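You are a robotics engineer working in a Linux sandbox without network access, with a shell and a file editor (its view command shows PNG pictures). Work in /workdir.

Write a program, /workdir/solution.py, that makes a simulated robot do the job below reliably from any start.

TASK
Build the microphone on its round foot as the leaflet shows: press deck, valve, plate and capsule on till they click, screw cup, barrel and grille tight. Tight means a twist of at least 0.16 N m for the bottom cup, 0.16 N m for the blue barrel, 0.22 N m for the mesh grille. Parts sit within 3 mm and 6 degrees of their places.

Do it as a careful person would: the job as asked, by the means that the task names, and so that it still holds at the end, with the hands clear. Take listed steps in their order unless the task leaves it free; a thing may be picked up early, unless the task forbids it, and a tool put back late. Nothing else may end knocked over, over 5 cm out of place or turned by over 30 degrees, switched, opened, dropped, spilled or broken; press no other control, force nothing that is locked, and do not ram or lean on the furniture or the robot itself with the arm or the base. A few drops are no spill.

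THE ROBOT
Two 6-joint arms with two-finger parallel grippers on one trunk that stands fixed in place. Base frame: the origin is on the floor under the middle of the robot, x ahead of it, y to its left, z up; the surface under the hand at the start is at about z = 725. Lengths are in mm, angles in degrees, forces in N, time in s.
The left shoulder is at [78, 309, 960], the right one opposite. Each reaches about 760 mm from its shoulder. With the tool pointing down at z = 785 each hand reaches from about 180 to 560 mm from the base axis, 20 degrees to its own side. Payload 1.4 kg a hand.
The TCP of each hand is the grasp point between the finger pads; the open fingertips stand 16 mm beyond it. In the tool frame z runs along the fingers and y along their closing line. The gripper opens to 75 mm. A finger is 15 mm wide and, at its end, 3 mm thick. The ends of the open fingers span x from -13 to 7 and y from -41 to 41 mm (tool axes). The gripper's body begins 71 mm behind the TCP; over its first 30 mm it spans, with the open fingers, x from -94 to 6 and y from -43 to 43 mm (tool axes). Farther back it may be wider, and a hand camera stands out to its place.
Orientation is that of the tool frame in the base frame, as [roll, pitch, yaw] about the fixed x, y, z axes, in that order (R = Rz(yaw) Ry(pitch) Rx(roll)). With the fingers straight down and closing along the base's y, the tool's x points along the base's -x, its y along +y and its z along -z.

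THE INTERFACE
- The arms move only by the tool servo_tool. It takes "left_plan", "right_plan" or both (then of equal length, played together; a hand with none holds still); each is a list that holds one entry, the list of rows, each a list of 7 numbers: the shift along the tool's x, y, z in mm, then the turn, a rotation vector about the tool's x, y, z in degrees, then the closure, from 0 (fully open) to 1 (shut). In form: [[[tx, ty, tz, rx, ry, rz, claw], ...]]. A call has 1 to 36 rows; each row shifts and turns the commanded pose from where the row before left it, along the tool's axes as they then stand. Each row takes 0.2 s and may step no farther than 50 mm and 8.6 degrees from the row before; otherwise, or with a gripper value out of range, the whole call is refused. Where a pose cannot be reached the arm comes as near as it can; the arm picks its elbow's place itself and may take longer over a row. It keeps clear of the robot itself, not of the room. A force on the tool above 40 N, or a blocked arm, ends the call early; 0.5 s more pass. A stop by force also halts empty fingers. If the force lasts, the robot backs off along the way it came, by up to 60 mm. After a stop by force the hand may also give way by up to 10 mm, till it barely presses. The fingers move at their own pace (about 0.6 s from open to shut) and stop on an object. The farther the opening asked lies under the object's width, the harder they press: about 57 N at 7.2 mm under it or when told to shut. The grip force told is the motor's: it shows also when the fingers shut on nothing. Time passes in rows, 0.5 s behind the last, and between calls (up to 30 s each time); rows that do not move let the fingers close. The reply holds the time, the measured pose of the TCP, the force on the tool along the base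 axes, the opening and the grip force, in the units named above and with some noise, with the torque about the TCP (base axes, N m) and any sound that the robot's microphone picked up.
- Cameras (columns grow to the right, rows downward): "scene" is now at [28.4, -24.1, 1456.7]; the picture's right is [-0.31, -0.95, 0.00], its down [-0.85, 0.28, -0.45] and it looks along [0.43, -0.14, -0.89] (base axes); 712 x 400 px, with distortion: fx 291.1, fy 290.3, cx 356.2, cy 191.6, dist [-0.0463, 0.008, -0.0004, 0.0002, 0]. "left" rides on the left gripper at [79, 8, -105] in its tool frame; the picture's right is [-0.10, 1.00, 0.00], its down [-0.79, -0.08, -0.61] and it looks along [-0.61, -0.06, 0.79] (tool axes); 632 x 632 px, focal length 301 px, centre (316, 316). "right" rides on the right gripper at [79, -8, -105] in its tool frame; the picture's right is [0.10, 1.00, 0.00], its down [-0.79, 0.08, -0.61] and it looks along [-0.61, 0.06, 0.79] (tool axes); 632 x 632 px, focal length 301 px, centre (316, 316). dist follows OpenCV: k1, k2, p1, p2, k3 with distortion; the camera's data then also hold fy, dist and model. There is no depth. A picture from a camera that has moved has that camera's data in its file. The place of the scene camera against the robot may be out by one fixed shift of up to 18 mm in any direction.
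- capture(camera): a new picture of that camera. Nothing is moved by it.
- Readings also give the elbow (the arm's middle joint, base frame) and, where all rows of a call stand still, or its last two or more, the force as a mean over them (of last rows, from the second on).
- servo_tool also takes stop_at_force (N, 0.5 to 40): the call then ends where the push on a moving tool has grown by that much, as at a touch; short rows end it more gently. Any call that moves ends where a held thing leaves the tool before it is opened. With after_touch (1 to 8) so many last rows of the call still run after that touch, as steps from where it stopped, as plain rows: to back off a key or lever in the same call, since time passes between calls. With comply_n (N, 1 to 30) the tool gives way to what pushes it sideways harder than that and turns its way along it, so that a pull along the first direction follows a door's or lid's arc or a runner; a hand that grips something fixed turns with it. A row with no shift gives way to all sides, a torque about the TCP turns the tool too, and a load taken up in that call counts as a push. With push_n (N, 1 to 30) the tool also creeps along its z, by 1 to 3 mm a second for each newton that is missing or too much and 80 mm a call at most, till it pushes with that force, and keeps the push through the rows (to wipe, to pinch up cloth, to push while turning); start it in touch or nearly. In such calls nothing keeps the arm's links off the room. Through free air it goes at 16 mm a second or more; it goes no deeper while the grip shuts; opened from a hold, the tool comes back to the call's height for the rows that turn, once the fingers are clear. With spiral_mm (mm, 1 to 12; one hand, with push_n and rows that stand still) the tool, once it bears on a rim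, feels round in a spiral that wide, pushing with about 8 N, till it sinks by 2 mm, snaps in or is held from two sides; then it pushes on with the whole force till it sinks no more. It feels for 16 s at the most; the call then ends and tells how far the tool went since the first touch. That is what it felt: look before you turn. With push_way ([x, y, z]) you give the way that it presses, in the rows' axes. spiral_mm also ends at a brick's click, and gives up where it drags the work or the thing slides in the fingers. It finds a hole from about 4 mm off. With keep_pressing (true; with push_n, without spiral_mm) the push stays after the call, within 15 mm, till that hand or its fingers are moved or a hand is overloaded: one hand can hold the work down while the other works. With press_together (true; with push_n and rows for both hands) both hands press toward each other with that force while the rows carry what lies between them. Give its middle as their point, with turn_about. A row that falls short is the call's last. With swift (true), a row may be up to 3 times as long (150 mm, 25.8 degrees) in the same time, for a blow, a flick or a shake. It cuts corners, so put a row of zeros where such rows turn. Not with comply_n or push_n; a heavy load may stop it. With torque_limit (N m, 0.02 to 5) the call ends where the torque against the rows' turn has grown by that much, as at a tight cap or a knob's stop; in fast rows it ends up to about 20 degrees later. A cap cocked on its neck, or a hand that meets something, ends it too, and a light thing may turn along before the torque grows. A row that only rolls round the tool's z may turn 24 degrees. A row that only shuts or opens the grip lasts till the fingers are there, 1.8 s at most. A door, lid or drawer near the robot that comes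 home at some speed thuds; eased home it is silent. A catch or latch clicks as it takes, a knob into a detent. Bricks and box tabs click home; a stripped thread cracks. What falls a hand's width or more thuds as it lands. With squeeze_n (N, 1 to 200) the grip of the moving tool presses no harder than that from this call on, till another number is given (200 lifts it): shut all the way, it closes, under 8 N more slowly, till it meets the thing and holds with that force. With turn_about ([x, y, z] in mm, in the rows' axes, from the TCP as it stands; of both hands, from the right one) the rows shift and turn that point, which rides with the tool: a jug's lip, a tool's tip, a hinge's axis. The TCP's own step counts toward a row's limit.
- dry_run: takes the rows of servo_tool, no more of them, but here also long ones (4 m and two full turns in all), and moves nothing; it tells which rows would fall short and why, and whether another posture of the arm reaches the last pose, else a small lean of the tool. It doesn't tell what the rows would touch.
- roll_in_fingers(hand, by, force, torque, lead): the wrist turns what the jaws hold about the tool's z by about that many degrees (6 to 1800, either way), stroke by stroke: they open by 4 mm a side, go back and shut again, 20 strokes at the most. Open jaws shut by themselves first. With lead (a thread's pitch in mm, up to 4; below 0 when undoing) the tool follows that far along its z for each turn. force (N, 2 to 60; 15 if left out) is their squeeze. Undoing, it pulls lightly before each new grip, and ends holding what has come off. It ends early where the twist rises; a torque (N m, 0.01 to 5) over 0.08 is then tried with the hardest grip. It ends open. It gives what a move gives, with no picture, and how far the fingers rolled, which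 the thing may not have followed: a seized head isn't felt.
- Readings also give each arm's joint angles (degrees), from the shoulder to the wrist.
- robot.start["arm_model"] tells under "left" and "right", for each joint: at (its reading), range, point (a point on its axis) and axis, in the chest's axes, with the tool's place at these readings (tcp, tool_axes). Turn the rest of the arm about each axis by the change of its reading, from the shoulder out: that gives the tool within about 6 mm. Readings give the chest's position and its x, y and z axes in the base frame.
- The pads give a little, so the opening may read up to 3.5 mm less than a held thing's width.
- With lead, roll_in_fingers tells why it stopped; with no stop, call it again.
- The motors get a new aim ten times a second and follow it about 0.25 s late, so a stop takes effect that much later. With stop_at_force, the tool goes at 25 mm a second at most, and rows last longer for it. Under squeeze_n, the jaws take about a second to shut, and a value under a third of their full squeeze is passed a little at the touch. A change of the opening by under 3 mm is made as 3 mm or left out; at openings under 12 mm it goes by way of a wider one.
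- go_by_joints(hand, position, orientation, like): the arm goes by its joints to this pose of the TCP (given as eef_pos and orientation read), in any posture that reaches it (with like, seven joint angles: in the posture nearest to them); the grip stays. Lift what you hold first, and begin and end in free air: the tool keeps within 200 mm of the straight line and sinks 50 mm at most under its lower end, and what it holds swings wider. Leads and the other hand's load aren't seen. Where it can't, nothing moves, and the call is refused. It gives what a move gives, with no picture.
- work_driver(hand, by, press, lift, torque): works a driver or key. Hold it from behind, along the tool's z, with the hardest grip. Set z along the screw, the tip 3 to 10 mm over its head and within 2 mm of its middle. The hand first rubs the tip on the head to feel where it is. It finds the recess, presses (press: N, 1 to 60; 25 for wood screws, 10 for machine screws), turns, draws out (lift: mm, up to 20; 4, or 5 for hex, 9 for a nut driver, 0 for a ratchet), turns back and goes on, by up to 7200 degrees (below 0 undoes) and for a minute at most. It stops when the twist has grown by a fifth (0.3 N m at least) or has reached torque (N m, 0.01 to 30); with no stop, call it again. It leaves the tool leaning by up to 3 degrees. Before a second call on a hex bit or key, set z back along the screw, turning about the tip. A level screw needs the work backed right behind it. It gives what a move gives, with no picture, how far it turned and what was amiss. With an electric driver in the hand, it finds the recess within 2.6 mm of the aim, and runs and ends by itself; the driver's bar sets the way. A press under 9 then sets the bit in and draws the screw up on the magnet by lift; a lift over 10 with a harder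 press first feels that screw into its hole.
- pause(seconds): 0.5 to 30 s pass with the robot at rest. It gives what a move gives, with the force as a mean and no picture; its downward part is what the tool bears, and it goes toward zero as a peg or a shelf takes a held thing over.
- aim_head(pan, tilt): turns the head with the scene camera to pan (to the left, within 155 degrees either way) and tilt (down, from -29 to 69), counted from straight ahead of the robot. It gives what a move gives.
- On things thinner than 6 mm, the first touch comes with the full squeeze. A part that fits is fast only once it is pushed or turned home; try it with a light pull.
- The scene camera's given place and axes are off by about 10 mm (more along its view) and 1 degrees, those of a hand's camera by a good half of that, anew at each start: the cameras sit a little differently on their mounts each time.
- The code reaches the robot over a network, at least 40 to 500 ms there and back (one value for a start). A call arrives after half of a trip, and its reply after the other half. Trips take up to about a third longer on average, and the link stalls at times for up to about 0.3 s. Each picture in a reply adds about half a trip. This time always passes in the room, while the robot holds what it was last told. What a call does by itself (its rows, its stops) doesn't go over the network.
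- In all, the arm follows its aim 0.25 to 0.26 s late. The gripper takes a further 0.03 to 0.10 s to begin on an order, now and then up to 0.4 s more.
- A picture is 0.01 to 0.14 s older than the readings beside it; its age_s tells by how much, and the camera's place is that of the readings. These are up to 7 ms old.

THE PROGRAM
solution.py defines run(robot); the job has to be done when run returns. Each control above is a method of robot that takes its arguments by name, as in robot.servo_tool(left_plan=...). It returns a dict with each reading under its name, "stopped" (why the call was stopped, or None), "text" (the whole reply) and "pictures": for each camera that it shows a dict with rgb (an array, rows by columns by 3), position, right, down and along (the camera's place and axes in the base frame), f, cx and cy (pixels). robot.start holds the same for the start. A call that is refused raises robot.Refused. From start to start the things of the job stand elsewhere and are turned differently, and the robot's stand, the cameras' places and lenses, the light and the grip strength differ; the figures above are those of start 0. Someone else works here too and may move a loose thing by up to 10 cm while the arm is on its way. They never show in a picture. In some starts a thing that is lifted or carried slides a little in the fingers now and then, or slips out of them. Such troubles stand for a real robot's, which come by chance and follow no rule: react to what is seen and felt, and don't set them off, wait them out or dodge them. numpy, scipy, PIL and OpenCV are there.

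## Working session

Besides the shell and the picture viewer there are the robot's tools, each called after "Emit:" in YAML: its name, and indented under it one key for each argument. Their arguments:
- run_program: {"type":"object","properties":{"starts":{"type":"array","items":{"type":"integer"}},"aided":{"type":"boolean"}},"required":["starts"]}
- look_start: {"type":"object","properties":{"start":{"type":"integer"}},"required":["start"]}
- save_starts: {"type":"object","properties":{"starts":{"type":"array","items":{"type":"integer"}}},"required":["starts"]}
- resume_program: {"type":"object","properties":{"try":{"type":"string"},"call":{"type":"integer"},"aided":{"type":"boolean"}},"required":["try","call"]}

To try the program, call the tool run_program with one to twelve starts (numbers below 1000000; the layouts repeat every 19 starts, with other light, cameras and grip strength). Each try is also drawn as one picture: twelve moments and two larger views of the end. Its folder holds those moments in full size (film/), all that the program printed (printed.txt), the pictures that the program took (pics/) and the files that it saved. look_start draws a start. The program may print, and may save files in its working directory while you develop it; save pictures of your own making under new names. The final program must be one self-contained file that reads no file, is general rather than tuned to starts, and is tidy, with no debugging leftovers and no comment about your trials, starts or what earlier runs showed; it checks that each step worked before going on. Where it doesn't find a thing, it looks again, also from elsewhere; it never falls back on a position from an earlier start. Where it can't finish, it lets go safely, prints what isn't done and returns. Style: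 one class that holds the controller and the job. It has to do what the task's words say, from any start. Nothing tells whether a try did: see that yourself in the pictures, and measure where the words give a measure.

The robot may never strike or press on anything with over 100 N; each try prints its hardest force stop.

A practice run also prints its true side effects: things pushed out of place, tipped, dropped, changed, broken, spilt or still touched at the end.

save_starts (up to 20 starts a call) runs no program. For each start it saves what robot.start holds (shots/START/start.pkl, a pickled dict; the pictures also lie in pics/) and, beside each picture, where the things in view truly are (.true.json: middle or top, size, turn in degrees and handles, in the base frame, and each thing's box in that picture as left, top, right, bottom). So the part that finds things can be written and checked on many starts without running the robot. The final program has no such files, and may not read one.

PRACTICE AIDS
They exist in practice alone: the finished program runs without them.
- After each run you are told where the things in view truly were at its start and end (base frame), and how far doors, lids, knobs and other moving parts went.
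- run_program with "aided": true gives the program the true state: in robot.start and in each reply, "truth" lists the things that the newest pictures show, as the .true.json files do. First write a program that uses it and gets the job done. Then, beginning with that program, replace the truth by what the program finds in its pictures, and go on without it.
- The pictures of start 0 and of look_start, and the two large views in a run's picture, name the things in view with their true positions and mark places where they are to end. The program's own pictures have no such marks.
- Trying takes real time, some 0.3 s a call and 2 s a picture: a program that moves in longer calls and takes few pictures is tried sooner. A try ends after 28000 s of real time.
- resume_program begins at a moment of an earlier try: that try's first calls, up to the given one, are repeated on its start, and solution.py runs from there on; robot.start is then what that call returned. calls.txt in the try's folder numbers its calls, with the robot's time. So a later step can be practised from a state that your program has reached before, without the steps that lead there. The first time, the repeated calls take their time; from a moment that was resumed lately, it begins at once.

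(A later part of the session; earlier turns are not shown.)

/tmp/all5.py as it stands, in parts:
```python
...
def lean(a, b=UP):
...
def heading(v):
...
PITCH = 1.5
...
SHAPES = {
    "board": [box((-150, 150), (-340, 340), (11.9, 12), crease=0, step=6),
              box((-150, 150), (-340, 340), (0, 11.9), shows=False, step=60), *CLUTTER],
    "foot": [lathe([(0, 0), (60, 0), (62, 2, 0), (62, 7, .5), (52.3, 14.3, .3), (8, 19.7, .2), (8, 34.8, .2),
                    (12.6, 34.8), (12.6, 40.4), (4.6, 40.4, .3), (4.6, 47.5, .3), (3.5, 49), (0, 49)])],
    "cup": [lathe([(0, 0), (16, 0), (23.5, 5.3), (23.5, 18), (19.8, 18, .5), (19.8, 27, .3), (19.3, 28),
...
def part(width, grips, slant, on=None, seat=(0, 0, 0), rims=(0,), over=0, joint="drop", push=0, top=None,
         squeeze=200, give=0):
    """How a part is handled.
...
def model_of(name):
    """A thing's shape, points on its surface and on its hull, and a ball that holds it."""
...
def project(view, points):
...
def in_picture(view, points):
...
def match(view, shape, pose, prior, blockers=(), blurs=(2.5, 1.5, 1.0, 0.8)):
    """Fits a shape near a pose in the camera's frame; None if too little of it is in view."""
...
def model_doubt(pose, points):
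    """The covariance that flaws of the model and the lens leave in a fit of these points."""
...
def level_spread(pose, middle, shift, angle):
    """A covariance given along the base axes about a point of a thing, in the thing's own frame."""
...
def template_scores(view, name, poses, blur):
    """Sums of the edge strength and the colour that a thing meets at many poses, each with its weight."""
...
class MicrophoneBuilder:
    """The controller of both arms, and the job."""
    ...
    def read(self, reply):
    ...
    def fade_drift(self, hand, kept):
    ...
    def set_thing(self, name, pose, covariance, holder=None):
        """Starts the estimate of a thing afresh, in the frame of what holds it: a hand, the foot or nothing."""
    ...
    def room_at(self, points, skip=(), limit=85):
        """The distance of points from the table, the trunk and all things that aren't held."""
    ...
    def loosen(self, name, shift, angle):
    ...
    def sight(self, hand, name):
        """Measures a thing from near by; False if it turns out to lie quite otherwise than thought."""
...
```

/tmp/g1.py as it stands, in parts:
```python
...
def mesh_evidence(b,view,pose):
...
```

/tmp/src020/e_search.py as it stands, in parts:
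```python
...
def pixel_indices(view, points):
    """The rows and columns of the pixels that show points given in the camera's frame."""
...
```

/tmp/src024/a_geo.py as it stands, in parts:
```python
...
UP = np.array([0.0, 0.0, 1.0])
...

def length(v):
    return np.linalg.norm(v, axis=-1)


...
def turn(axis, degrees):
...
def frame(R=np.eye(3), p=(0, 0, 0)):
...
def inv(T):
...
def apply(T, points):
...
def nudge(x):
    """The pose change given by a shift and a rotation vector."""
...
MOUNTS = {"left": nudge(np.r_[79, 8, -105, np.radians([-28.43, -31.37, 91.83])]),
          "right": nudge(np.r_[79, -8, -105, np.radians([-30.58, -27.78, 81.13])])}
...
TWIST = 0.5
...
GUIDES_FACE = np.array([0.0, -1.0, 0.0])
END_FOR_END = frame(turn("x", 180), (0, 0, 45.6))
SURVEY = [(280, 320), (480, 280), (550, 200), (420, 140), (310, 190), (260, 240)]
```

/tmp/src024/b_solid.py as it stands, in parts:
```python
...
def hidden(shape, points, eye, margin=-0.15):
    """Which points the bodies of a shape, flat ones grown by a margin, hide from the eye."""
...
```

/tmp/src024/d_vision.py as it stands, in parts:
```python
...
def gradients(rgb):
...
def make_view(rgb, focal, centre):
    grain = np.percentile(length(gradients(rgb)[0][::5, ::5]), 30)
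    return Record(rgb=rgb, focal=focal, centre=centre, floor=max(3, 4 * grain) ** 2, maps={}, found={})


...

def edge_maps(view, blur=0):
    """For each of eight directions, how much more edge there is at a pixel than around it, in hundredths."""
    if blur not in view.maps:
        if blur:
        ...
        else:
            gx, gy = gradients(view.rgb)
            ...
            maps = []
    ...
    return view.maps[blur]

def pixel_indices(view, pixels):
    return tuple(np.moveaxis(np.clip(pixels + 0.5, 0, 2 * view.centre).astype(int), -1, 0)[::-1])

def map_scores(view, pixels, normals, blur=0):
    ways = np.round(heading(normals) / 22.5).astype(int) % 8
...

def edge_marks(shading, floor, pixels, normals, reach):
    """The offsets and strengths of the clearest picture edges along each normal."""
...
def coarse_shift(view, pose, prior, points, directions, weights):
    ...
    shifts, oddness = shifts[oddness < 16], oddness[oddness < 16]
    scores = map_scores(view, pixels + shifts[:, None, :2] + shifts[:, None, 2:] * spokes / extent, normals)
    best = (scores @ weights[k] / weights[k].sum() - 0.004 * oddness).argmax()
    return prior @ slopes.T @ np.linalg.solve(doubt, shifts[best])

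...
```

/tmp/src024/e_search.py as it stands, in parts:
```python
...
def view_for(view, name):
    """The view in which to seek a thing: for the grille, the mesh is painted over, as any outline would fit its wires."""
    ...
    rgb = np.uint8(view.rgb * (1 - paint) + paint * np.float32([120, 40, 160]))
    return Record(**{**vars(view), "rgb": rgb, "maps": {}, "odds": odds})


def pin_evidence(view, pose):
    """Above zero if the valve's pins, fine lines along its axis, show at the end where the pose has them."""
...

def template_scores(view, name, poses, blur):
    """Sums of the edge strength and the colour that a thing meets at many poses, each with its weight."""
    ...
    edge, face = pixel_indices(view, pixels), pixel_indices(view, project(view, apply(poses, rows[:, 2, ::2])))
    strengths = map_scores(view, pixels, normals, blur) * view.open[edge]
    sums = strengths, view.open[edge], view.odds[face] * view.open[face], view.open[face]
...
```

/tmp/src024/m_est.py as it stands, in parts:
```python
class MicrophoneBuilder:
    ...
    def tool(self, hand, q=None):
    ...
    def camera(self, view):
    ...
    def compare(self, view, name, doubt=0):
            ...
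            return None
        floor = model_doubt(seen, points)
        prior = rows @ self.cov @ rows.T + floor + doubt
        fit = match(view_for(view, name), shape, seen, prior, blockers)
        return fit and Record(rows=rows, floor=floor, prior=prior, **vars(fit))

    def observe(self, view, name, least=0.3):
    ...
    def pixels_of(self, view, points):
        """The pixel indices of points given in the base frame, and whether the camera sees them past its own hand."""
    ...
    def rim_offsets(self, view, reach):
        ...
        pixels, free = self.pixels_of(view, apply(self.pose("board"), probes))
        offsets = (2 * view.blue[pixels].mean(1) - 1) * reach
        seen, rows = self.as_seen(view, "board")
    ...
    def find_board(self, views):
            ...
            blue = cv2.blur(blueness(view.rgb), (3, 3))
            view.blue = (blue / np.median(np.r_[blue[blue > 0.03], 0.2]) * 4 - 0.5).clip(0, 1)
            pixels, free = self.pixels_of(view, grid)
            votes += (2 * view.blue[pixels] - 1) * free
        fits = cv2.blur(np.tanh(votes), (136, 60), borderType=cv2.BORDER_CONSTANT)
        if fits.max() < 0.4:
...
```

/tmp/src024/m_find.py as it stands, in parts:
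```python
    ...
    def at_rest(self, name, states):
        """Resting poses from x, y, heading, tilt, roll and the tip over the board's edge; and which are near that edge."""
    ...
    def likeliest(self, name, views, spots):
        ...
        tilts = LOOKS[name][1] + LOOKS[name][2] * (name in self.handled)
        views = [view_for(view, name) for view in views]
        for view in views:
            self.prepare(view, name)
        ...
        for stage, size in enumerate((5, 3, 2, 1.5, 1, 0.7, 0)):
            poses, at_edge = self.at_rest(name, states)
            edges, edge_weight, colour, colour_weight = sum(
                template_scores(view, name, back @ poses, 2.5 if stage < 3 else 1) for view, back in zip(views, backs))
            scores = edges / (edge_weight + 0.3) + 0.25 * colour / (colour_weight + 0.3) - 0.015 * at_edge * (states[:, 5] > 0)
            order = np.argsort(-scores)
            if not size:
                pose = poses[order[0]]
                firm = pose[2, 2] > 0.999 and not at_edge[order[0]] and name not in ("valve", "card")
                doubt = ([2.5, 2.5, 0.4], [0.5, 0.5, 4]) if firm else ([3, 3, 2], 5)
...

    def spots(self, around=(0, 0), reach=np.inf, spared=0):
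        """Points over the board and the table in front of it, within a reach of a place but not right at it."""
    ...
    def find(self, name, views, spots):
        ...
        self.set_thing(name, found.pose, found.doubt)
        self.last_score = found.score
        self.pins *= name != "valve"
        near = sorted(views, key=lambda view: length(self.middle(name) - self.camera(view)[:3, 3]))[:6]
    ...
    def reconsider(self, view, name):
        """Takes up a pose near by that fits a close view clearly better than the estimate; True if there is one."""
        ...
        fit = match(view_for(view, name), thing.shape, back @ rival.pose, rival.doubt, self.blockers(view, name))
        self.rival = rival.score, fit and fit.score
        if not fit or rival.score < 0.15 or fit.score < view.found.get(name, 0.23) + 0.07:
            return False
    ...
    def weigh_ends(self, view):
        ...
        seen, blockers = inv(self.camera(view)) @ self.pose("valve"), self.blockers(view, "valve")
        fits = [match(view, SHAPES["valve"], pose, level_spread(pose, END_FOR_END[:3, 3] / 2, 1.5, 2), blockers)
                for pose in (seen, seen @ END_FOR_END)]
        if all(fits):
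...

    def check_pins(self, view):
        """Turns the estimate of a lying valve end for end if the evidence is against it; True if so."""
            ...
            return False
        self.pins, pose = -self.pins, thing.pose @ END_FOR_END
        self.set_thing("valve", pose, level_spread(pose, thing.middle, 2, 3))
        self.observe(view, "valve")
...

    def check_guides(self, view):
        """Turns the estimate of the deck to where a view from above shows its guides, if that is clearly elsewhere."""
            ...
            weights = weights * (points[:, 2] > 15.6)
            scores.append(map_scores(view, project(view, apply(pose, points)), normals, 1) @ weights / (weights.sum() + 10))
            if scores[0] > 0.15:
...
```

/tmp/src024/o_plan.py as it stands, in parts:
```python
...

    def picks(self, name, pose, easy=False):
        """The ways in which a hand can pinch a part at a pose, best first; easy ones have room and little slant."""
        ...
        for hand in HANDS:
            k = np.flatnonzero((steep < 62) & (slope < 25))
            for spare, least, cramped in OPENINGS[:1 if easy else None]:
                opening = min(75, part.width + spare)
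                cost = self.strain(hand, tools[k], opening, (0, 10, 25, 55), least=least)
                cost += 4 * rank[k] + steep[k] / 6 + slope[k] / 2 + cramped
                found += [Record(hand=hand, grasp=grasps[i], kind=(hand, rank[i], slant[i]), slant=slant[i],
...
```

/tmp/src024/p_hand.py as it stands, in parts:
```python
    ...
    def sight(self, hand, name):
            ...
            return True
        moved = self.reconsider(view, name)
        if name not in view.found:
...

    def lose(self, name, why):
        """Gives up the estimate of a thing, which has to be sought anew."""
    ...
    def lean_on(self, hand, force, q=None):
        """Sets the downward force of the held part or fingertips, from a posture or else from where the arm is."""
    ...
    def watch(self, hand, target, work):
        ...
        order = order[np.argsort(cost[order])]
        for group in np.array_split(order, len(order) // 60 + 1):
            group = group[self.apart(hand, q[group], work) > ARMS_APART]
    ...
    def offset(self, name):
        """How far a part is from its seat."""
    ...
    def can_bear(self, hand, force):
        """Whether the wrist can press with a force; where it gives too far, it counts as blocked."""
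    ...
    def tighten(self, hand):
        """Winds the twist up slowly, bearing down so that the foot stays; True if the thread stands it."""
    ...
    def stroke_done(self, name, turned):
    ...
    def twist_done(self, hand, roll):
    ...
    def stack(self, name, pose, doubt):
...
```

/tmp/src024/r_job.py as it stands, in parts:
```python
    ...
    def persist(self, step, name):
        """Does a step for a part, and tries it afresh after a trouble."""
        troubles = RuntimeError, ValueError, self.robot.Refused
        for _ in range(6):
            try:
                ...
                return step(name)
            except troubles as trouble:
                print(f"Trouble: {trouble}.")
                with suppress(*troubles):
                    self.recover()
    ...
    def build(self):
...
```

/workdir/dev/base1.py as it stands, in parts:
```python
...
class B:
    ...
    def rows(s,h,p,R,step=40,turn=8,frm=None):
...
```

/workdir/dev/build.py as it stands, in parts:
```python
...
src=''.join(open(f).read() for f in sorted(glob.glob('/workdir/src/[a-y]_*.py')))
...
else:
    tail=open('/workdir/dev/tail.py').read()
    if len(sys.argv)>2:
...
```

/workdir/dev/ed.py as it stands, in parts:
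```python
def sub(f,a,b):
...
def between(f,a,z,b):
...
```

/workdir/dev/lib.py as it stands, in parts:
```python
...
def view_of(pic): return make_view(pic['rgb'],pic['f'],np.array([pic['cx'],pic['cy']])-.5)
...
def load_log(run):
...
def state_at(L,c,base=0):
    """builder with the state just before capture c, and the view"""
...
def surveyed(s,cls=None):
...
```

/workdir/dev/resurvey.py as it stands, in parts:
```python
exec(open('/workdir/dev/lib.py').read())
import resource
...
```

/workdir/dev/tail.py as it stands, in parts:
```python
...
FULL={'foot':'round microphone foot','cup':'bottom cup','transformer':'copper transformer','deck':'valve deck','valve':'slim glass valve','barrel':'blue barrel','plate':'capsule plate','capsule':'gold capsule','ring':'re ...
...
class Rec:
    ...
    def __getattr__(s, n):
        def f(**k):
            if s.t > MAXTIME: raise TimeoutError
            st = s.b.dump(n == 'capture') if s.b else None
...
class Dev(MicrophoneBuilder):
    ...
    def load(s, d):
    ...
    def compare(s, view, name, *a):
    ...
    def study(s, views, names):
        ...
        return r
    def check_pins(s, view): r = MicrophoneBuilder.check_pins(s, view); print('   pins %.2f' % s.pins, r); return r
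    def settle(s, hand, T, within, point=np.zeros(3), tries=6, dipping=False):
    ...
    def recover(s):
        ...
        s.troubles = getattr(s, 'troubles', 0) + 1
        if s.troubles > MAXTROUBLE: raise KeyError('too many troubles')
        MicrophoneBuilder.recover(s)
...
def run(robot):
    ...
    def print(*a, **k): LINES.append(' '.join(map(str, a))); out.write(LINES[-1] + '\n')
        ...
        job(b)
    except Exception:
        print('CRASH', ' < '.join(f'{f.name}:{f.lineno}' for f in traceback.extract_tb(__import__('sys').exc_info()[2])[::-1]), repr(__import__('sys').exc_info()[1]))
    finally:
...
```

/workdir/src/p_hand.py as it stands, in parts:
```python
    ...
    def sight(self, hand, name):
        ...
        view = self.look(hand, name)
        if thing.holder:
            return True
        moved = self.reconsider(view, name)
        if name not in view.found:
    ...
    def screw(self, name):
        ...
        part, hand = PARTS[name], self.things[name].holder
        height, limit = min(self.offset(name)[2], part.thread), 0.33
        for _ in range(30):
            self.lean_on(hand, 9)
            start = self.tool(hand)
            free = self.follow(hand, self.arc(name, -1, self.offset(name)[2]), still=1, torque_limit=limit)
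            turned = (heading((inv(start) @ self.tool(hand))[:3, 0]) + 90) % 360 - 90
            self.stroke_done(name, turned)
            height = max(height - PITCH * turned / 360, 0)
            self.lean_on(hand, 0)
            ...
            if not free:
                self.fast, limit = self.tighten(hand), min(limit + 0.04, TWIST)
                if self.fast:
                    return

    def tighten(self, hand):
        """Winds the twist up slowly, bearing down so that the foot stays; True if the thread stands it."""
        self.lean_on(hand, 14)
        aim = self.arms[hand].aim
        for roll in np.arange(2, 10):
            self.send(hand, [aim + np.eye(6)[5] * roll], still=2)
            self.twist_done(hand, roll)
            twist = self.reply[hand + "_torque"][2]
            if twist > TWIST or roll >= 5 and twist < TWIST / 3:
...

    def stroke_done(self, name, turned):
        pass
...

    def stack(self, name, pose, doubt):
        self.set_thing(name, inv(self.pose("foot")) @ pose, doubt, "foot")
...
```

```bash
cd /workdir && cp -r src /tmp/src024b && cat > /tmp/e7.py <<'E'
import sys; sys.path.insert(0,'/workdir/dev')
from ed import *
# the grille's ends
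sub('e_search.py','''def pin_evidence(view, pose):''','''def mesh_evidence(view, pose, blockers=()):
    """Above zero if the wire mesh shows at the end where the pose has the grille's dome, and not at its mouth."""
    points = model_of("grille").skin
    points = points[(np.abs(points[:, 2] - 33) > 23) & in_picture(view, apply(pose, points))]
    for shape, other_pose in [(SHAPES["grille"], pose), *blockers]:
        points = points[~hidden(shape, apply(inv(other_pose) @ pose, points), inv(other_pose)[:3, 3], 0.7)]
    odds = view.odds[pixel_indices(view, project(view, apply(pose, points)))]
    return (odds - 0.3) @ np.sign(points[:, 2] - 33) / (len(points) + 10)


def pin_evidence(view, pose):''')
sub('a_geo.py','''END_FOR_END = frame(turn("x", 180), (0, 0, 45.6))''','''END_FOR_END = {"valve": frame(turn("x", 180), (0, 0, 45.6)), "grille": frame(turn("x", 180), (0, 0, 66))}''')
sub('m_find.py','''level_spread(pose, END_FOR_END[:3, 3] / 2, 1.5, 2), blockers)
                for pose in (seen, seen @ END_FOR_END)]''','''level_spread(pose, 22.8 * UP, 1.5, 2), blockers)
                for pose in (seen, seen @ END_FOR_END["valve"])]''')
sub('m_find.py','thing.pose @ END_FOR_END\n','thing.pose @ END_FOR_END["valve"]\n')
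sub('m_find.py','''                pose = poses[order[0]]
''','''                pose = self.mouth_right(views, poses[order[0]]) if name == "grille" else poses[order[0]]
''')
sub('m_find.py','''    def spots(self, around''','''    def mouth_right(self, views, pose):
        """A pose of the grille, turned end for end if the mesh shows clearly at the wrong end."""
        poses, evidence = (pose, pose @ END_FOR_END["grille"]), np.array([0.2, 0])
        for view in views:
            back, blockers = inv(self.camera(view)), self.blockers(view, "grille")
            evidence += [mesh_evidence(view, back @ pose, blockers) for pose in poses]
        return poses[evidence.argmax()]

    def spots(self, around''')
sub('m_est.py','''        floor = model_doubt(seen, points)
        prior = rows @ self.cov @ rows.T + floor + doubt
        fit = match(view_for(view, name), shape, seen, prior, blockers)
        return fit and Record(rows=rows, floor=floor, prior=prior, **vars(fit))
''','''        view, floor = view_for(view, name), model_doubt(seen, points) * (9 if name == "grille" else 1)
        prior = rows @ self.cov @ rows.T + floor + doubt
        fit = match(view, shape, seen, prior, blockers)
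        if fit and name == "grille" and mesh_evidence(view, seen @ nudge(fit.x), blockers) < -0.1:
            fit.score = 0
        return fit and Record(rows=rows, floor=floor, prior=prior, **vars(fit))
''')
# far rivals, hidden things
sub('m_find.py','''        self.rival = rival.score, fit and fit.score
        if not fit or rival.score < 0.15 or fit.score < view.found.get(name, 0.23) + 0.07:''','''        elsewhere = name in view.found and length(apply(rival.pose, thing.middle) - self.middle(name)) > thing.radius + 10
        if not fit or rival.score < (0.28 if elsewhere else 0.15) or fit.score < view.found.get(name, 0.23) + 0.07:''')
sub('m_find.py','''        self.last_score = found.score
''','')
sub('p_hand.py','''        if thing.holder:
            return True
        moved''','''        if thing.holder or name not in view.found and self.screened(name, self.camera(view)[:3, 3]):
            return True
        moved''')
sub('o_plan.py','''    def picks(self, name, pose, easy=False):''','''    def screened(self, name, eyes):
        """Whether another thing stands between a part's middle and each of some points."""
        middle = self.middle(name)
        probes = middle + np.multiply.outer(np.linspace(0.15, 0.9, 10), eyes - middle)
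        return self.room_at(probes, (name, "board", "rack", "stand"), 5).min(0) < -1.5

    def picks(self, name, pose, easy=False):''')
sub('o_plan.py','''            k = np.flatnonzero((steep < 62) & (slope < 25))
''','''            k = np.flatnonzero((steep < 62) & (slope < 25))
            blind = self.screened(name, apply(tools, MOUNTS[hand][:3, 3]) + 20 * UP)
''')
sub('o_plan.py','''steep[k] / 6 + slope[k] / 2 + cramped''','''steep[k] / 6 + slope[k] / 2 + 100 * blind[k] + cramped''')
# tightening
sub('p_hand.py','''        height, limit = min(self.offset(name)[2], part.thread), 0.33
''','''        height, halts = min(self.offset(name)[2], part.thread), 0
''')
sub('p_hand.py','''            start = self.tool(hand)
            free = self.follow''','''            start, limit = self.tool(hand), min(0.33 + 0.04 * halts, TWIST)
            free = self.follow''')
sub('p_hand.py','''            self.stroke_done(name, turned)
''','')
sub('p_hand.py','''                self.fast, limit = self.tighten(hand), min(limit + 0.04, TWIST)
''','''                self.fast, halts = self.tighten(hand, min(14 + 2 * halts, 22)), halts + 1
''')
sub('p_hand.py','''    def tighten(self, hand):''','''    def tighten(self, hand, force):''')
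sub('p_hand.py','''        self.lean_on(hand, 14)
        aim''','''        self.lean_on(hand, force if self.can_bear(hand, force) else 14)
        aim''')
sub('p_hand.py','''            self.twist_done(hand, roll)
''','')
between('p_hand.py','    def stroke_done(self','    def stack(self','')
E
cat dev/ed.py dev/resurvey.py; python /tmp/e7.py && grep -n "def stack" -B6 -A3 src/p_hand.py; grep -n "def apply" -A6 src/a_geo.py; grep -n "def body_distance" -A16 src/b_solid.py
```

```text
def sub(f,a,b):
    f='/workdir/src/'+f if '/' not in f else f
    s=open(f).read(); assert a in s,(f,a); assert s.count(a)==1,('ambiguous',f,a); open(f,'w').write(s.replace(a,b,1))
def between(f,a,z,b):
    f='/workdir/src/'+f if '/' not in f else f
    s=open(f).read(); i=s.index(a); j=s.index(z,i) if z else len(s); open(f,'w').write(s[:i]+b+s[j:])
exec(open('/workdir/dev/lib.py').read())
import resource
def resurvey(run,cls=MicrophoneBuilder):
    L=load_log(run)
    class R: start=L[0][2]
    b=cls(R); views=[]; T={}
    for n,k,o,st in L[1:]:
        for t in o.get('truth',[]): T[t['name']]=t
        if n=='capture': views.append(b.view_of(k['camera'],o['pictures'][k['camera']]))
        else: b.read(o)
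        if len(views)==12: break
    del L
    t0=time.process_time()
    for hand in HANDS: b.find_fingers([v for v in views if v.hand==hand][1::3])
    assert b.find_board(views); out=[]
    for name in LOOKS: r=b.find(name,views,b.spots()); out.append((name,r,b.last_score))
    off=true_pose('board',T[FULL['board']])@inv(b.pose('board')) if FULL['board'] in T else np.eye(4)
    print(run,' '.join(f"{n[:4]}{s*100:.0f}{'' if r else '!'}"+(f"/{length(apply(off,b.middle(n))-T[FULL[n]]['centre']):.0f}" if FULL.get(n) in T else '') for n,r,s in out),'cpu %.0f'%(time.process_time()-t0),flush=True)
    return b,views,T
if __name__=='__main__':
    for run in sys.argv[1:]: resurvey(run)
386-            self.send(hand, [aim + np.eye(6)[5] * roll], still=2)
387-            twist = self.reply[hand + "_torque"][2]
388-            if twist > TWIST or roll >= 5 and twist < TWIST / 3:
389-                break
390-        return twist > 0.75 * TWIST
391-
392:    def stack(self, name, pose, doubt):
393-        self.set_thing(name, inv(self.pose("foot")) @ pose, doubt, "foot")
394-
395-    def release(self, name):
65:def apply(T, points):
66-    if np.ndim(points) == 1:
67-        return T[..., :3, :3] @ points + T[..., :3, 3]
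68-    return points @ np.swapaxes(T[..., :3, :3], -1, -2) + T[..., None, :3, 3]
69-
70-
71-def nudge(x):
52:def body_distance(body, points):
53-    """The distance of points from a body, below zero inside it."""
54-    if body.planes is not None:
55-        return (points @ body.planes[:, :3].T + body.planes[:, 3]).max(-1)
56-    local = points @ body.back[:3, :3].T + body.back[:3, 3]
57-    row, column = (local[..., 2] - body.low) / CELL, np.hypot(local[..., 0], local[..., 1]) / CELL
58-    i, j = np.clip(row, 0, len(body.field) - 1), np.minimum(column, body.field.shape[1] - 1)
59-    return body.field[i.astype(int), j.astype(int)] + np.hypot(row - i, column - j) * CELL
60-
61-
62-def body_edges(body, eye):
63-    """The points, directions and weights of the creases and contours that a body turns to the eye."""
64-    if body.planes is not None:
65-        facing = body.planes[:, :3] @ eye + body.planes[:, 3] > 0
66-        first, second = facing[body.edges[:, 6:8].astype(int)].T
67-        return body.edges[:, :3], body.edges[:, 3:6], np.where(first != second, 1, first * body.edges[:, 8])
68-    x, y, height = apply(body.back, eye)
```

```bash
cd /workdir && cat > /tmp/e8.py <<'E'
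import sys; sys.path.insert(0,'/workdir/dev')
from ed import *
sub('d_vision.py','''    scores = map_scores(view, pixels + shifts[:, None, :2] + shifts[:, None, 2:] * spokes / extent, normals)
    best = (scores @ weights[k] / weights[k].sum() - 0.004 * oddness).argmax()
''','''    scores = np.concatenate([map_scores(view, pixels + some[..., :2] + some[..., 2:] * spokes / extent, normals) @ weights[k]
                             for some in batches(shifts[:, None], 1000)])
    best = (scores / weights[k].sum() - 0.004 * oddness).argmax()
''')
sub('a_geo.py','''def length(v):''','''def batches(items, size):
    return np.array_split(items, len(items) // size + 1)


def length(v):''')
sub('p_hand.py','np.array_split(order, len(order) // 60 + 1)','batches(order, 60)')
sub('m_find.py','''            poses, at_edge = self.at_rest(name, states)
''','''            poses, at_edge = map(np.concatenate, zip(*(self.at_rest(name, some) for some in batches(states, 700))))
''')
sub('m_find.py','''                template_scores(view, name, back @ poses, 2.5 if stage < 3 else 1) for view, back in zip(views, backs))
''','''                np.hstack([template_scores(view, name, some, 2.5 if stage < 3 else 1) for some in batches(back @ poses, 1500)])
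                for view, back in zip(views, backs))
''')
E
python /tmp/e8.py; MEM=1 OMP_NUM_THREADS=1 python dev/resurvey.py 024_start102
```

```text
024_start102 foot42/3 ring32/2 wind36/3 card24/3 tran46/3 caps31/3 barr25/4 plat37/3 rack25 cup28/1 deck35/1 gril28/7 valv31/3 stan43 g -25/93 cpu 79 MB 457
[('views', 112, 121), ('board', 202, 201), ('foot', 300, 300), ('ring', 300, 300), ('wind', 300, 300), ('card', 300, 300), ('tran', 300, 300), ('caps', 300, 300), ('barr', 300, 300), ('plat', 300, 300), ('rack', 300, 300), ('cup', 300, 300), ('deck', 300, 300), ('gril', 318, 457), ('valv', 318, 457), ('stan', 318, 457)]
```

```bash
cd /workdir && (OMP_NUM_THREADS=1 python dev/resurvey.py 024_start100 024_start103 023_start90 023_start92 > /tmp/f1.txt 2>&1 &) ; sleep 5; cat > /tmp/e9.py <<'E'
import sys; sys.path.insert(0,'/workdir/dev')
from ed import *
between('d_vision.py','def edge_maps(view','def pixel_indices','''def edge_maps(view):
    """For each of eight directions, how much more edge there is at a pixel than around it, in hundredths.

    They come twice: sharp, and blurred at half the size."""
    if not view.maps:
        gx, gy = gradients(view.rgb)
        xx, xy, yy = (np.einsum("ijk,ijk->ij", a, b) for a, b in ((gx, gx), (gx, gy), (gy, gy)))
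        maps = []
        for angle in np.arange(8) * np.pi / 8:
            c, s = np.float32(np.cos(angle)), np.float32(np.sin(angle))
            across = c * c * xx + 2 * c * s * xy + s * s * yy
            strength = 100 * across / (across + np.float32(1.5 * view.floor) + 6 * (xx + yy - across))
            sharp = cv2.GaussianBlur(strength, (0, 0), 1.2) - cv2.blur(strength, (17, 17))
            blurred = 1.85 * cv2.resize(cv2.GaussianBlur(sharp, (0, 0), 2.4), None, fx=0.5, fy=0.5)
            maps.append((np.int8(sharp.round()), np.int8(blurred.round())))
        view.maps = [np.array(kind) for kind in zip(*maps)]
    return view.maps


''')
between('d_vision.py','def map_scores(view','def edge_marks','''def map_scores(view, pixels, normals, blurred=0):
    ways, (rows, columns) = np.round(heading(normals) / 22.5).astype(int) % 8, pixel_indices(view, pixels)
    return edge_maps(view)[blurred][ways, rows >> blurred, columns >> blurred] / np.float32(100)


''')
sub('d_vision.py','maps={}, found','maps=None, found')
sub('e_search.py','"maps": {}','"maps": None')
sub('e_search.py','def template_scores(view, name, poses, blur):','def template_scores(view, name, poses, blurred):')
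sub('e_search.py','map_scores(view, pixels, normals, blur) *','map_scores(view, pixels, normals, blurred) *')
sub('m_find.py','some, 2.5 if stage < 3 else 1)','some, int(stage < 3))')
sub('m_find.py','normals, 1) @ weights','normals) @ weights')
E
python /tmp/e9.py; sleep 1; MEM=1 OMP_NUM_THREADS=1 python dev/resurvey.py 024_start102;  OMP_NUM_THREADS=1 python dev/resurvey.py 024_start100 024_start103 023_start90 023_start92; cat /tmp/f1.txt
```

```text
024_start102 foot42/3 ring31/2 wind36/3 card24/3 tran44/3 caps31/3 barr33/4 plat36/4 rack33 cup34/2 deck35/1 gril28/4 valv31/3 stan45 g -27/88 cpu 68 MB 331
[('views', 113, 121), ('board', 203, 203), ('foot', 209, 219), ('ring', 212, 221), ('wind', 214, 223), ('card', 215, 224), ('tran', 216, 225), ('caps', 215, 225), ('barr', 218, 227), ('plat', 219, 228), ('rack', 218, 228), ('cup', 221, 230), ('deck', 221, 230), ('gril', 251, 331), ('valv', 251, 331), ('stan', 251, 331)]
024_start100 foot37/3 ring32/3 wind38/5 card27/3 tran34/3 caps28/3 barr32/5 plat40/3 rack35 cup32/2 deck37/3 gril34/3 valv29/0 stan43 g 158/93 cpu 67 MB 330
024_start103 foot40/2 ring33/2 wind39/4 card21/2 tran43/3 caps35/1 barr33/4 plat44/3 rack28 cup34/3 deck36/2 gril26/4 valv31/3 stan43 g -140/89 cpu 59 MB 339
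023_start90 foot41/3 ring32/2 wind43/4 card24/3 tran41/1 caps28/3 barr34/4 plat39/3 rack32 cup34/3 deck36/2 gril31/5 valv30/5 stan46 g -27/89 cpu 62 MB 339
023_start92 foot42/3 ring35/1 wind43/4 card23/4 tran31/1 caps30/3 barr34/4 plat40/3 rack22 cup35/3 deck31/2 gril30/4 valv24/2 stan43 g 109/88 cpu 64 MB 340
024_start100 foot38/3 ring33/3 wind38/5 card27/3 tran35/3 caps28/3 barr34/5 plat40/3 rack34 cup32/2 deck37/4 gril34/3 valv29/0 stan43 g 158/93 cpu 66 MB 459
024_start103 foot41/2 ring35/2 wind39/4 card21/2 tran44/3 caps36/1 barr34/4 plat44/3 rack28 cup33/3 deck36/2 gril27/4 valv31/4 stan43 g -140/89 cpu 60 MB 469
023_start90 foot42/3 ring32/2 wind43/4 card24/3 tran42/1 caps28/3 barr34/4 plat39/3 rack31 cup33/3 deck36/2 gril31/5 valv30/5 stan45 g -27/89 cpu 60 MB 469
023_start92 foot43/3 ring36/1 wind44/4 card23/4 tran32/1 caps30/3 barr35/4 plat40/3 rack22 cup34/3 deck31/2 gril30/4 valv25/3 stan43 g 109/88 cpu 59 MB 469
```

```bash
cd /workdir && cat > /tmp/e10.py <<'E'
import sys; sys.path.insert(0,'/workdir/dev')
from ed import *
sub('m_find.py','''        views = [view_for(view, name) for view in views]
''','''        if name == "grille":
            for view in views:
                view.maps = view.odds = None  # makes room in memory for the painted views
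        views = [view_for(view, name) for view in views]
''')
sub('m_est.py','''            view.blue = (blue / np.median(np.r_[blue[blue > 0.03], 0.2]) * 4 - 0.5).clip(0, 1)
            pixels, free = self.pixels_of(view, grid)
            votes += (2 * view.blue[pixels] - 1) * free
''','''            view.blue = np.uint8(100 * (blue / np.median(np.r_[blue[blue > 0.03], 0.2]) * 4 - 0.5).clip(0, 1))
            pixels, free = self.pixels_of(view, grid)
            votes += (view.blue[pixels] / 50 - 1) * free
''')
sub('m_est.py','offsets = (2 * view.blue[pixels].mean(1) - 1) * reach','offsets = (view.blue[pixels].mean(1) / 50 - 1) * reach')
E
python /tmp/e10.py; sed -n 1,200p dev/fake.py | cut -c1-220; MEM=1 OMP_NUM_THREADS=1 python dev/resurvey.py 024_start102
```

```text
"""kinematic stand-in that only catches typos and unreachable poses: fake.py START..."""
exec(open('/workdir/dev/lib.py').read())
class Fake:
    class Refused(Exception): pass
    def __init__(s,n=0):
        s.start=pickle.load(open(f'/workdir/shots/0/start.pkl','rb'))
        s.st={k:v for k,v in s.start.items() if k not in('arm_model','truth','pictures')}; s.T={h:read_pose(s.start,h) for h in HANDS}; s.name='foot'; s.n=0; s.calls=0
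    def out(s,dt,**k):
        for h in HANDS:
            T=s.T[h]; s.st[h+'_eef_pos']=list(T[:3,3]); s.st[h+'_orientation']=list(Rotation.from_matrix(T[:3,:3]).as_euler('xyz',degrees=True))
        s.st['time']=round(s.st['time']+dt,1); s.calls+=1; return dict(s.st,**k)
    def servo_tool(s,**k):
        for h in HANDS:
            if h+'_plan' in k:
                rows=k[h+'_plan'][0]; assert 1<=len(rows)<=36
                if 'torque_limit' in k:
                    s.n+=1
                    if s.n%3==0: return s.out(1,stopped='torque')
                for r in rows:
                    assert length(r[:3])<=50 and length(r[3:6])<=8.6 and 0<=r[6]<=1,r
                    T=s.T[h]@nudge(np.r_[r[:3],np.radians(r[3:6])])
                    if joint_room(inverse(h,T))<-1: print('FAKE: short',inverse(h,T)); return s.out(1,stopped='x')
                    s.T[h]=T
                s.st[h+'_gripper_width']=max(75*(1-r[6]),PARTS[s.name].width if r[6]==1 else 0)
        return s.out(.2*len(rows)+.7,**({'heard':'snap'} if s.b.arms[h].load<-12 or s.b.arms[OTHER[h]].load<-12 else {}))
    def go_by_joints(s,hand,position,orientation,like):
        s.T[hand]=frame(Rotation.from_euler('xyz',orientation,degrees=True).as_matrix(),position); return s.out(1)
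class B(MicrophoneBuilder):
    def lead(s,h,q,w): return np.zeros(6)
    def photograph(s,hand): return Record(found=dict.fromkeys(s.things,1))
    def study(s,*a): pass
    def press(s,hand,name,grasp,most):
        MicrophoneBuilder.press(s,hand,name,grasp,most)
        if most==26 and name!='valve' or name=='windscreen': s.fast=False
    def release(s,name):
        MicrophoneBuilder.release(s,name)
        if PARTS[name].top: s.fast=False
    def press_on_top(s,name):
        MicrophoneBuilder.press_on_top(s,name); s.txt.append('T'); s.fast=name!='windscreen'
    def sight(s,h,n): return True
    def survey(s):
        _,_,T=surveyed(s.no)
        for n in FULL:
            if n in T: s.set_thing(n,true_pose2(n,T[n]),spread(1,1))
            else: s.set_thing(n,frame(p=(450+len(s.things)*3,-300+40*len(s.things),737)),spread(1,1))
        s.set_thing('rack',s.pose('card'),spread(1,1))
    def pinch(s,name,p): s.robot.name=name; MicrophoneBuilder.pinch(s,name,p)
    def plan(s,name,*a):
        t=time.process_time(); p,to=MicrophoneBuilder.plan(s,name,*a); s.txt.append(f"{name[:4]}:{p.hand[0]}{p.slant:.0f}"+('' if to is None else '^' if to[2,2]>.9 else '_')); return p,to
    def check_hold(s,h):
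        if s.arms[h].held=='card': s.txt.append('deck%.0f'%lean(s.pose('deck')[:3,1],GUIDES_FACE))
        return True
    def tighten(s,h): MicrophoneBuilder.tighten(s,h); return True
    def stroke_done(s,name,t):
        if s.robot.n%3==2: s.txt.append(f'({t:.0f})')
    def screw(s,name):
        MicrophoneBuilder.screw(s,name); s.lean_on(s.things[name].holder,0); s.things[name].pose=inv(s.tool(s.things[name].holder))@s.seat(name)
for no in map(int,sys.argv[1:]):
    f=Fake(); b=f.b=B(f); b.no=no; b.txt=[]; t0=time.time(); b.build(); print(no,' '.join(b.txt),'| sim',f.st['time'],'calls',f.calls,'cpu %.0f'%(time.time()-t0),flush=True)
024_start102 foot42/3 ring31/2 wind36/3 card24/3 tran44/3 caps31/3 barr33/4 plat36/3 rack25 cup28/2 deck35/1 gril28/4 valv31/3 stan44 g -27/88 cpu 77 MB 255
[('views', 113, 122), ('board', 193, 193), ('foot', 199, 208), ('ring', 199, 209), ('wind', 199, 209), ('card', 199, 209), ('tran', 202, 211), ('caps', 203, 212), ('barr', 204, 213), ('plat', 203, 213), ('rack', 204, 213), ('cup', 206, 215), ('deck', 207, 216), ('gril', 195, 255), ('valv', 233, 255), ('stan', 233, 255)]
```

```bash
cd /workdir && cat > /tmp/e11.py <<'E'
import sys; sys.path.insert(0,'/workdir/dev')
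from ed import *
F='/workdir/dev/fake.py'
sub(F,"def tighten(s,h): MicrophoneBuilder.tighten(s,h); return True","def tighten(s,h,f): MicrophoneBuilder.tighten(s,h,f); return True")
sub(F,"""    def stroke_done(s,name,t):
        if s.robot.n%3==2: s.txt.append(f'({t:.0f})')
""","")
sub(F,"'cpu %.0f'%(time.time()-t0),","'cpu %.0f'%(time.time()-t0),'MB',__import__('resource').getrusage(0).ru_maxrss//1024,")
sub(F,"_,_,T=surveyed(s.no)","T=surveyed(s.no)[2]")
B='/workdir/dev/build.py'
sub(B,"    tail=open(","""    for a,b in (("            height = max(height - PITCH","            self.stroke_done(name, turned)\\n"),("            twist = self.reply[hand","            self.twist_done(hand, roll)\\n"),
                ("        elsewhere = name in view.found","        self.rival = rival.score, fit and fit.score\\n"),('        self.pins *= name != "valve"\\n        near',"        self.last_score = found.score\\n")):
        assert src.count(a)==1,a; src=src.replace(a,b+a)
    tail=open(""")
sub('r_job.py','''        troubles = RuntimeError, ValueError, self.robot.Refused
''','')
sub('r_job.py','except troubles as trouble:','except TROUBLES as trouble:')
sub('r_job.py','with suppress(*troubles):','with suppress(*TROUBLES):')
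E
grep -n "Refused" src/*; python - <<'E'
import pickle
d=pickle.load(open('/workdir/shots/0/start.pkl','rb')); print(d.keys())
E
```

```text
src/n_move.py:120:        with suppress(self.robot.Refused):
src/r_job.py:153:        troubles = RuntimeError, ValueError, self.robot.Refused
src/r_job.py:169:            with suppress(RuntimeError, ValueError, self.robot.Refused):
src/r_job.py:186:        except (RuntimeError, ValueError, self.robot.Refused) as trouble:
dict_keys(['stopped', 'text', 'time', 'left_eef_pos', 'left_orientation', 'left_force', 'left_torque', 'left_gripper_width', 'left_gripper_force', 'left_joint angles', 'left_elbow', 'right_eef_pos', 'right_orientation', 'right_force', 'right_torque', 'right_gripper_width', 'right_gripper_force', 'right_joint angles', 'right_elbow', 'chest position', 'chest axes', 'head pan, tilt', 'pictures', 'arm_model'])
```

```bash
cd /workdir && sed -i "s/except TROUBLES as trouble:/except Exception as trouble:/; s/with suppress(\*TROUBLES):/with suppress(Exception):/" /tmp/e11.py && cat >> /tmp/e11.py <<'E'
sub('r_job.py','with suppress(RuntimeError, ValueError, self.robot.Refused):','with suppress(Exception):')
sub('r_job.py','except (RuntimeError, ValueError, self.robot.Refused) as trouble:','except Exception as trouble:')
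T='/workdir/dev/tail.py'
sub(T,'raise TimeoutError','raise KeyboardInterrupt("time")')
sub(T,"raise KeyError('too many troubles')","raise KeyboardInterrupt('too many troubles')")
sub(T,"    except Exception:\n        print('CRASH'","    except BaseException:\n        print('CRASH'")
E
python /tmp/e11.py && python dev/build.py /tmp/j_all.py && (OMP_NUM_THREADS=1 python dev/fake.py 7 8 5 > /tmp/f1.txt 2>&1 &) ; cat > /tmp/g2.py <<'E'
exec(open('/workdir/dev/lib.py').read())
class B(MicrophoneBuilder):
    def observe(s,v,name,*a,**k):
        fit=s.compare(v,name) if name=='grille' else None
        r=MicrophoneBuilder.observe(s,v,name,*a,**k)
        if fit: s.notes.append('%s%.2f/%.0f%s'%(v.hand[0],fit.score,fit.surprise,'' if r else '!'))
        return r
def advance(b,st):
    for h,a in b.arms.items():
        n=st['arms'][h]; b.fade_drift(h,np.exp(-np.abs(n['motors']-a.motors).max()/15))
        for k in ('q','motors','width','load','load_point'): setattr(a,k,n[k])
for run in sys.argv[1:]:
    L=load_log(run); M=pickle.load(open(glob.glob(f'/workdir/runs/{run}*/marks.pkl')[0],'rb'))
    def pairs(c0,c1): return [c for c in range(c0,c1) if L[c][0]=='capture' and L[c+1][0]=='capture']
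    out=[]
    c=M['grille_held']['call']; P=pairs(c,M['grille_in']['call'])
    cl=min([m['call'] for k,m in M.items() if k=='grille_left'])
    for seq in (P,[cl-1]):
        b,_,_=state_at(L,seq[0]); b.__class__=B; b.notes=[]; b.random=np.random.default_rng(0)
        if seq is P: b.loosen('grille',1,1)
        for c in seq:
            advance(b,L[c][3]); views=[b.view_of(L[k][1]['camera'],L[k][2]['pictures'][L[k][1]['camera']]) for k in (c,c+1)]
            b.study(views,(*b.fitted,'grille'))
            T={t['name']:np.array(t['centre']) for k in (c,c+1) for t in L[k][2]['truth']}
            e=apply(b.pose('grille'),33*UP)-apply(b.pose('barrel'),54*UP)-(T[FULL['grille']]-T[FULL['barrel']])
        out.append(f"{e.round(1)} {' '.join(b.notes[-4:])}")
    print(run[9:],' | '.join(out),flush=True)
E
OMP_NUM_THREADS=1 python /tmp/g2.py 024_start102 023_start88 023_start92 024_start98 024_start99 024_start96 024_start97 024_start100 024_start101; sleep 100; cat /tmp/f1.txt
```

```text
built 2326 lines
102 [-0.4 -0.6  2.1] l0.59/2 r0.45/6 l0.57/3 r0.47/4 | [-0.2 -0.2  1.2] l0.52/1 r0.44/4
88 [-0.7  0.3  1.7] r0.60/3 l0.52/5 r0.58/3 l0.51/3 | [-0.5  0.1  1.3] l0.44/4
92 [0.6 0.6 1.6] r0.62/3 l0.49/10 r0.61/2 l0.53/6 | [-0.5  0.4  1.1] l0.47/2 r0.47/3
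98 [-0.1  0.8  1.4] l0.61/2 r0.50/6 l0.61/2 r0.39/5 | [-0.7  0.2  0.6] l0.52/1 r0.49/6
99 [-0.6 -0.9  2. ] r0.48/1 l0.57/1 r0.48/1 l0.44/3 | [-0.8  0.8  1.6] l0.48/9 r0.51/2
96 [-0.2  0.7  0.6] l0.45/1 r0.55/3 l0.45/1 r0.56/2 | [-0.4  0.3  0.9] l0.52/1 r0.47/4
97 [ 0.1 -0.7  2. ] r0.62/2 l0.51/6 r0.62/2 l0.50/5 | [-0.4  0.3  1.1] l0.50/2 r0.55/8
100 [-0.2 -0.3  1.5] r0.54/2 l0.61/2 r0.52/2 l0.51/1 | [-0.7  0.7  1.1] l0.53/1 r0.50/3
101 [-1.  -0.2  1. ] r0.51/2 l0.65/3 r0.51/2 l0.66/4 | [-0.4  0.3  1.1] l0.56/2 r0.49/3
The microphone is built.
7 caps:r-90_ cup:l0 tran:l0 deck:l22 T valv:l-52 T card:l8 deck0 barr:l-60^ barr:l0 plat:l15 T caps:l90 T ring:r8 gril:r-82_ gril:r-38^ gril:r0 wind:r15 | sim 851.5 calls 452 cpu 88 MB 154
The microphone is built.
8 plat:r0^ cup:l0 tran:l0 deck:l0 T valv:l98_ valv:l68 T card:l8 deck5 barr:l68^ barr:l0 plat:r0 T caps:r-60 T ring:r15 gril:l-52^ gril:r0 wind:r8 | sim 881.4 calls 461 cpu 111 MB 158
The microphone is built.
5 cup:l0 tran:l0 deck:l0 T valv:l-68 T card:l0 deck2 barr:l-60^ barr:l0 plat:r0 T caps:r82 T ring:r8 gril:r60^ gril:r0 wind:r15 | sim 808.0 calls 426 cpu 116 MB 159
```

```bash
cd /workdir && cat > /tmp/g3.py <<'E'
exec(open('/workdir/dev/lib.py').read())
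class B(MicrophoneBuilder):
    def photograph(s,h): return s.v
for a in sys.argv[1:]:
    run,calls=a.split(':'); L=load_log(run)
    for c in map(int,calls.split(',')):
        b,v,o=state_at(L,c); b.__class__=B; b.v=v; b.random=np.random.default_rng(0); p=b.pose('grille'); t=time.time()
        try: r=b.sight(v.hand,'grille')
        except RuntimeError as e: r=e
        q=b.pose('grille'); print(run,c,r,'found %.2f'%v.found.get('grille',0),'shift',apply(q-p,33*UP).round(),'turn %.0f'%lean(p[:3,2],q[:3,2]),'axis',q[:3,2].round(1),'%.1fs'%(time.time()-t))
E
OMP_NUM_THREADS=1 python /tmp/g3.py 024_start103:693,695,710,714,720,722,734,744,763,767 024_start102:691,693,708,729,756 023_start90:701,721 | cut -c5-
```

```text
start103 693 True found 0.50 shift [1. 1. 0.] turn 0 axis [-0.8 -0.6  0. ] 4.4s
start103 695 True found 0.50 shift [0. 0. 0.] turn 0 axis [-0.8 -0.6  0. ] 4.1s
start103 710 False found 0.59 shift [52. -2.  1.] turn 1 axis [-0. -1. -0.] 4.4s
start103 714 False found 0.60 shift [   3. -101.    4.] turn 16 axis [0.1 1.  0.2] 4.4s
start103 720 True found 0.42 shift [ 1. -0.  0.] turn 2 axis [-0.  -1.   0.1] 3.7s
start103 722 True found 0.00 shift [-0. -0.  0.] turn 0 axis [-0.  -1.   0.1] 0.4s
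start103 734 True found 0.00 shift [ 0. -0.  0.] turn 0 axis [-0. -1.  0.] 0.7s
start103 744 False found 0.38 shift [   2. -115.    5.] turn 172 axis [-0.1 -1.  -0.1] 3.1s
start103 763 False found 0.63 shift [-2. -1.  0.] turn 179 axis [ 0.  0. -1.] 2.6s
start103 767 False found 0.55 shift [2. 6. 4.] turn 176 axis [-0.  0. -1.] 5.9s
start102 691 the grille isn't where it was found 0.00 shift [-0.  0.  0.] turn 0 axis [-0.9  0.5  0. ] 3.1s
start102 693 the grille isn't where it was found 0.00 shift [-0. -0. -0.] turn 0 axis [-0.9  0.5 -0. ] 3.7s
start102 708 False found 0.49 shift [ 9.  3. -0.] turn 179 axis [-0.  1.  0.] 5.7s
start102 729 False found 0.50 shift [66. -1.  4.] turn 3 axis [-0. -1.  0.] 5.5s
start102 756 True found 0.49 shift [-1. -1.  0.] turn 0 axis [-0.  0.  1.] 4.2s
start90 701 False found 0.51 shift [11. -5.  3.] turn 178 axis [ 0.9 -0.5  0. ] 5.5s
start90 721 False found 0.52 shift [ 3. 12.  0.] turn 179 axis [0. 1. 0.] 5.7s
```

```bash
cd /workdir && cat > /tmp/e12.py <<'E'
import sys; sys.path.insert(0,'/workdir/dev')
from ed import *
between('m_find.py','    def check_pins(self, view):','    def check_guides','''    def check_ends(self, view, name):
        """Turns the estimate of the valve or the grille end for end if the evidence is against it; True if so."""
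        thing = self.things[name]
        if name == "valve":
            wrong = thing.pose[2, 2] < 0.7 and self.pins < 0
            self.pins = abs(self.pins) if thing.pose[2, 2] < 0.7 else 5
        else:
            wrong = name == "grille" and self.wrong_way_round([view_for(view, name)], thing.pose)
        if wrong:
            pose = thing.pose @ END_FOR_END[name]
            self.set_thing(name, pose, level_spread(pose, thing.middle, thing.radius / 10, 3))
            self.observe(view, name)
        return wrong

''')
between('m_find.py','    def mouth_right(self','    def spots(self','''    def wrong_way_round(self, views, pose):
        """Whether the views show the grille's mesh clearly at the other end than a pose has it."""
        balance = 0
        for view in views:
            seen, blockers = inv(self.camera(view)) @ pose, self.blockers(view, "grille")
            balance += mesh_evidence(view, seen, blockers) - mesh_evidence(view, seen @ END_FOR_END["grille"], blockers)
        return balance < -0.2

''')
sub('m_find.py','''                pose = self.mouth_right(views, poses[order[0]]) if name == "grille" else poses[order[0]]
''','''                pose = poses[order[0]]
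                if name == "grille" and self.wrong_way_round(views, pose):
                    pose = pose @ END_FOR_END[name]
''')
between('p_hand.py','        moved = self.reconsider(view, name)','    def lose(self','''        turned = name not in view.found and self.check_ends(view, name)
        moved = self.reconsider(view, name)
        if name not in view.found:
            self.lose(name, "isn't where it was")
        return not (self.check_ends(view, name) or moved or turned)

''')
sub('e_search.py','def mesh_evidence(view, pose, blockers=()):','def mesh_evidence(view, pose, blockers):')
T='/workdir/dev/tail.py'
sub(T,"def check_pins(s, view): r = MicrophoneBuilder.check_pins(s, view); print('   pins %.2f' % s.pins, r); return r","def check_ends(s, view, name): r = MicrophoneBuilder.check_ends(s, view, name); (r or name == 'valve') and print('   ends', name, '%.2f' % s.pins, r); return r")
E
python /tmp/e12.py; OMP_NUM_THREADS=1 python /tmp/g3.py 024_start103:710,714,744,763,767 024_start102:691,693,708 | cut -c5-; grep -n "def sight" -A16 src/p_hand.py
```

```text
start103 710 False found 0.59 shift [52. -2.  1.] turn 1 axis [-0. -1. -0.] 7.3s
start103 714 False found 0.70 shift [-2. -6.  0.] turn 176 axis [-0. -1.  0.] 5.6s
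start103 744 False found 0.70 shift [ -3. -10.   5.] turn 178 axis [-0. -1. -0.] 2.9s
start103 763 False found 0.63 shift [-1. -1.  0.] turn 179 axis [ 0.  0. -1.] 4.9s
start103 767 False found 0.55 shift [2. 6. 3.] turn 177 axis [-0. -0. -1.] 5.4s
start102 691 False found 0.53 shift [ 2. -1. -1.] turn 178 axis [ 0.9 -0.5  0. ] 5.6s
start102 693 False found 0.54 shift [ 1. -1. -0.] turn 179 axis [ 0.9 -0.4  0. ] 5.6s
start102 708 False found 0.49 shift [ 9.  2. -0.] turn 179 axis [-0.  1.  0.] 6.0s
72:    def sight(self, hand, name):
73-        """Measures a thing from near by; False if it turns out to lie quite otherwise than thought."""
74-        thing = self.things[name]
75-        self.loosen(name, 2 * (not thing.holder), 2)
76-        view = self.look(hand, name)
77-        if thing.holder or name not in view.found and self.screened(name, self.camera(view)[:3, 3]):
78-            return True
79-        turned = name not in view.found and self.check_ends(view, name)
80-        moved = self.reconsider(view, name)
81-        if name not in view.found:
82-            self.lose(name, "isn't where it was")
83-        return not (self.check_ends(view, name) or moved or turned)
84-
85-    def lose(self, name, why):
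86-        """Gives up the estimate of a thing, which has to be sought anew."""
87-        self.set_thing(name, self.pose(name), spread(30, 30))
88-        self.things[name].lost = True
```

```bash
cd /workdir && (OMP_NUM_THREADS=1 python dev/fake.py 9 > /tmp/f1.txt 2>&1 &) ; python dev/build.py final && rm -rf /tmp/src025 && cp -r src /tmp/src025 && python - <<'E'
import ast,re,collections
s=open('/workdir/solution.py').read(); t=ast.parse(s)
names=[n.name for n in ast.walk(t) if isinstance(n,(ast.FunctionDef,ast.ClassDef))]+[x.id for n in t.body if isinstance(n,ast.Assign) for x in n.targets if isinstance(x,ast.Name)]
print('unused',[n for n in names if len(re.findall(r'\b'+n+r'\b',s))<2])
print('classes',[n.name for n in ast.walk(t) if isinstance(n,ast.ClassDef)], 'long lines',sum(len(l)>130 for l in s.splitlines()),max(map(len,s.splitlines())))
print([l for l in s.splitlines() if 'print(' in l or 'open(' in l])
import builtins,symtable
g=set(dir(builtins))|{x.get_name() for x in symtable.symtable(s,'s','exec').get_symbols() if x.is_assigned() or x.is_imported() or x.is_namespace()}
def walk(tb):
    for x in tb.get_symbols():
        if x.is_global() and x.get_name() not in g: print('UNDEF',x.get_name(),tb.get_name())
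    for c in tb.get_children(): walk(c)
walk(symtable.symtable(s,'s','exec'))
meths={n.name for n in ast.walk(t) if isinstance(n,ast.FunctionDef)}; sets=set(re.findall(r'self\.(\w+)(?=[^=\n]*=)',s))
print('attrs',{a for a in re.findall(r'self\.(\w+)',s)}-meths)
E
OMP_NUM_THREADS=1 python dev/resurvey.py 024_start97; sleep 20; cat /tmp/f1.txt
```

```text
built 2147 lines
unused ['run', '__init__']
classes ['MicrophoneBuilder'] long lines 3 148
['                print(f"Trouble: {trouble}.")', '            print("The microphone is built.")', '            print(f"Not done, as {trouble}: {\', \'.join(name for name in PARTS if name not in self.fitted)}.")']
attrs {'pins', 'handled', 'fitted', 'random', 'cov', 'things', 'reply', 'fast', 'site', 'in_step', 'arms', 'robot', 'fell'}
024_start97 foot36/2 ring32/2 wind46/4 card28/3 tran39/3 caps33/2 barr26/4 plat45/3 rack24 cup34/2 deck36/2 gril35/4 valv33/4 stan48 g 70/88 cpu 69 MB 257
The microphone is built.
9 plat:r-30^ cup:l0 tran:l0 deck:l8 T valv:l90_ valv:l68 T card:l8 deck5 barr:l-60^ barr:l0 plat:r0 T caps:r82 T ring:r8 gril:r60^ gril:r0 wind:r15 | sim 854.2 calls 451 cpu 97 MB 156
```

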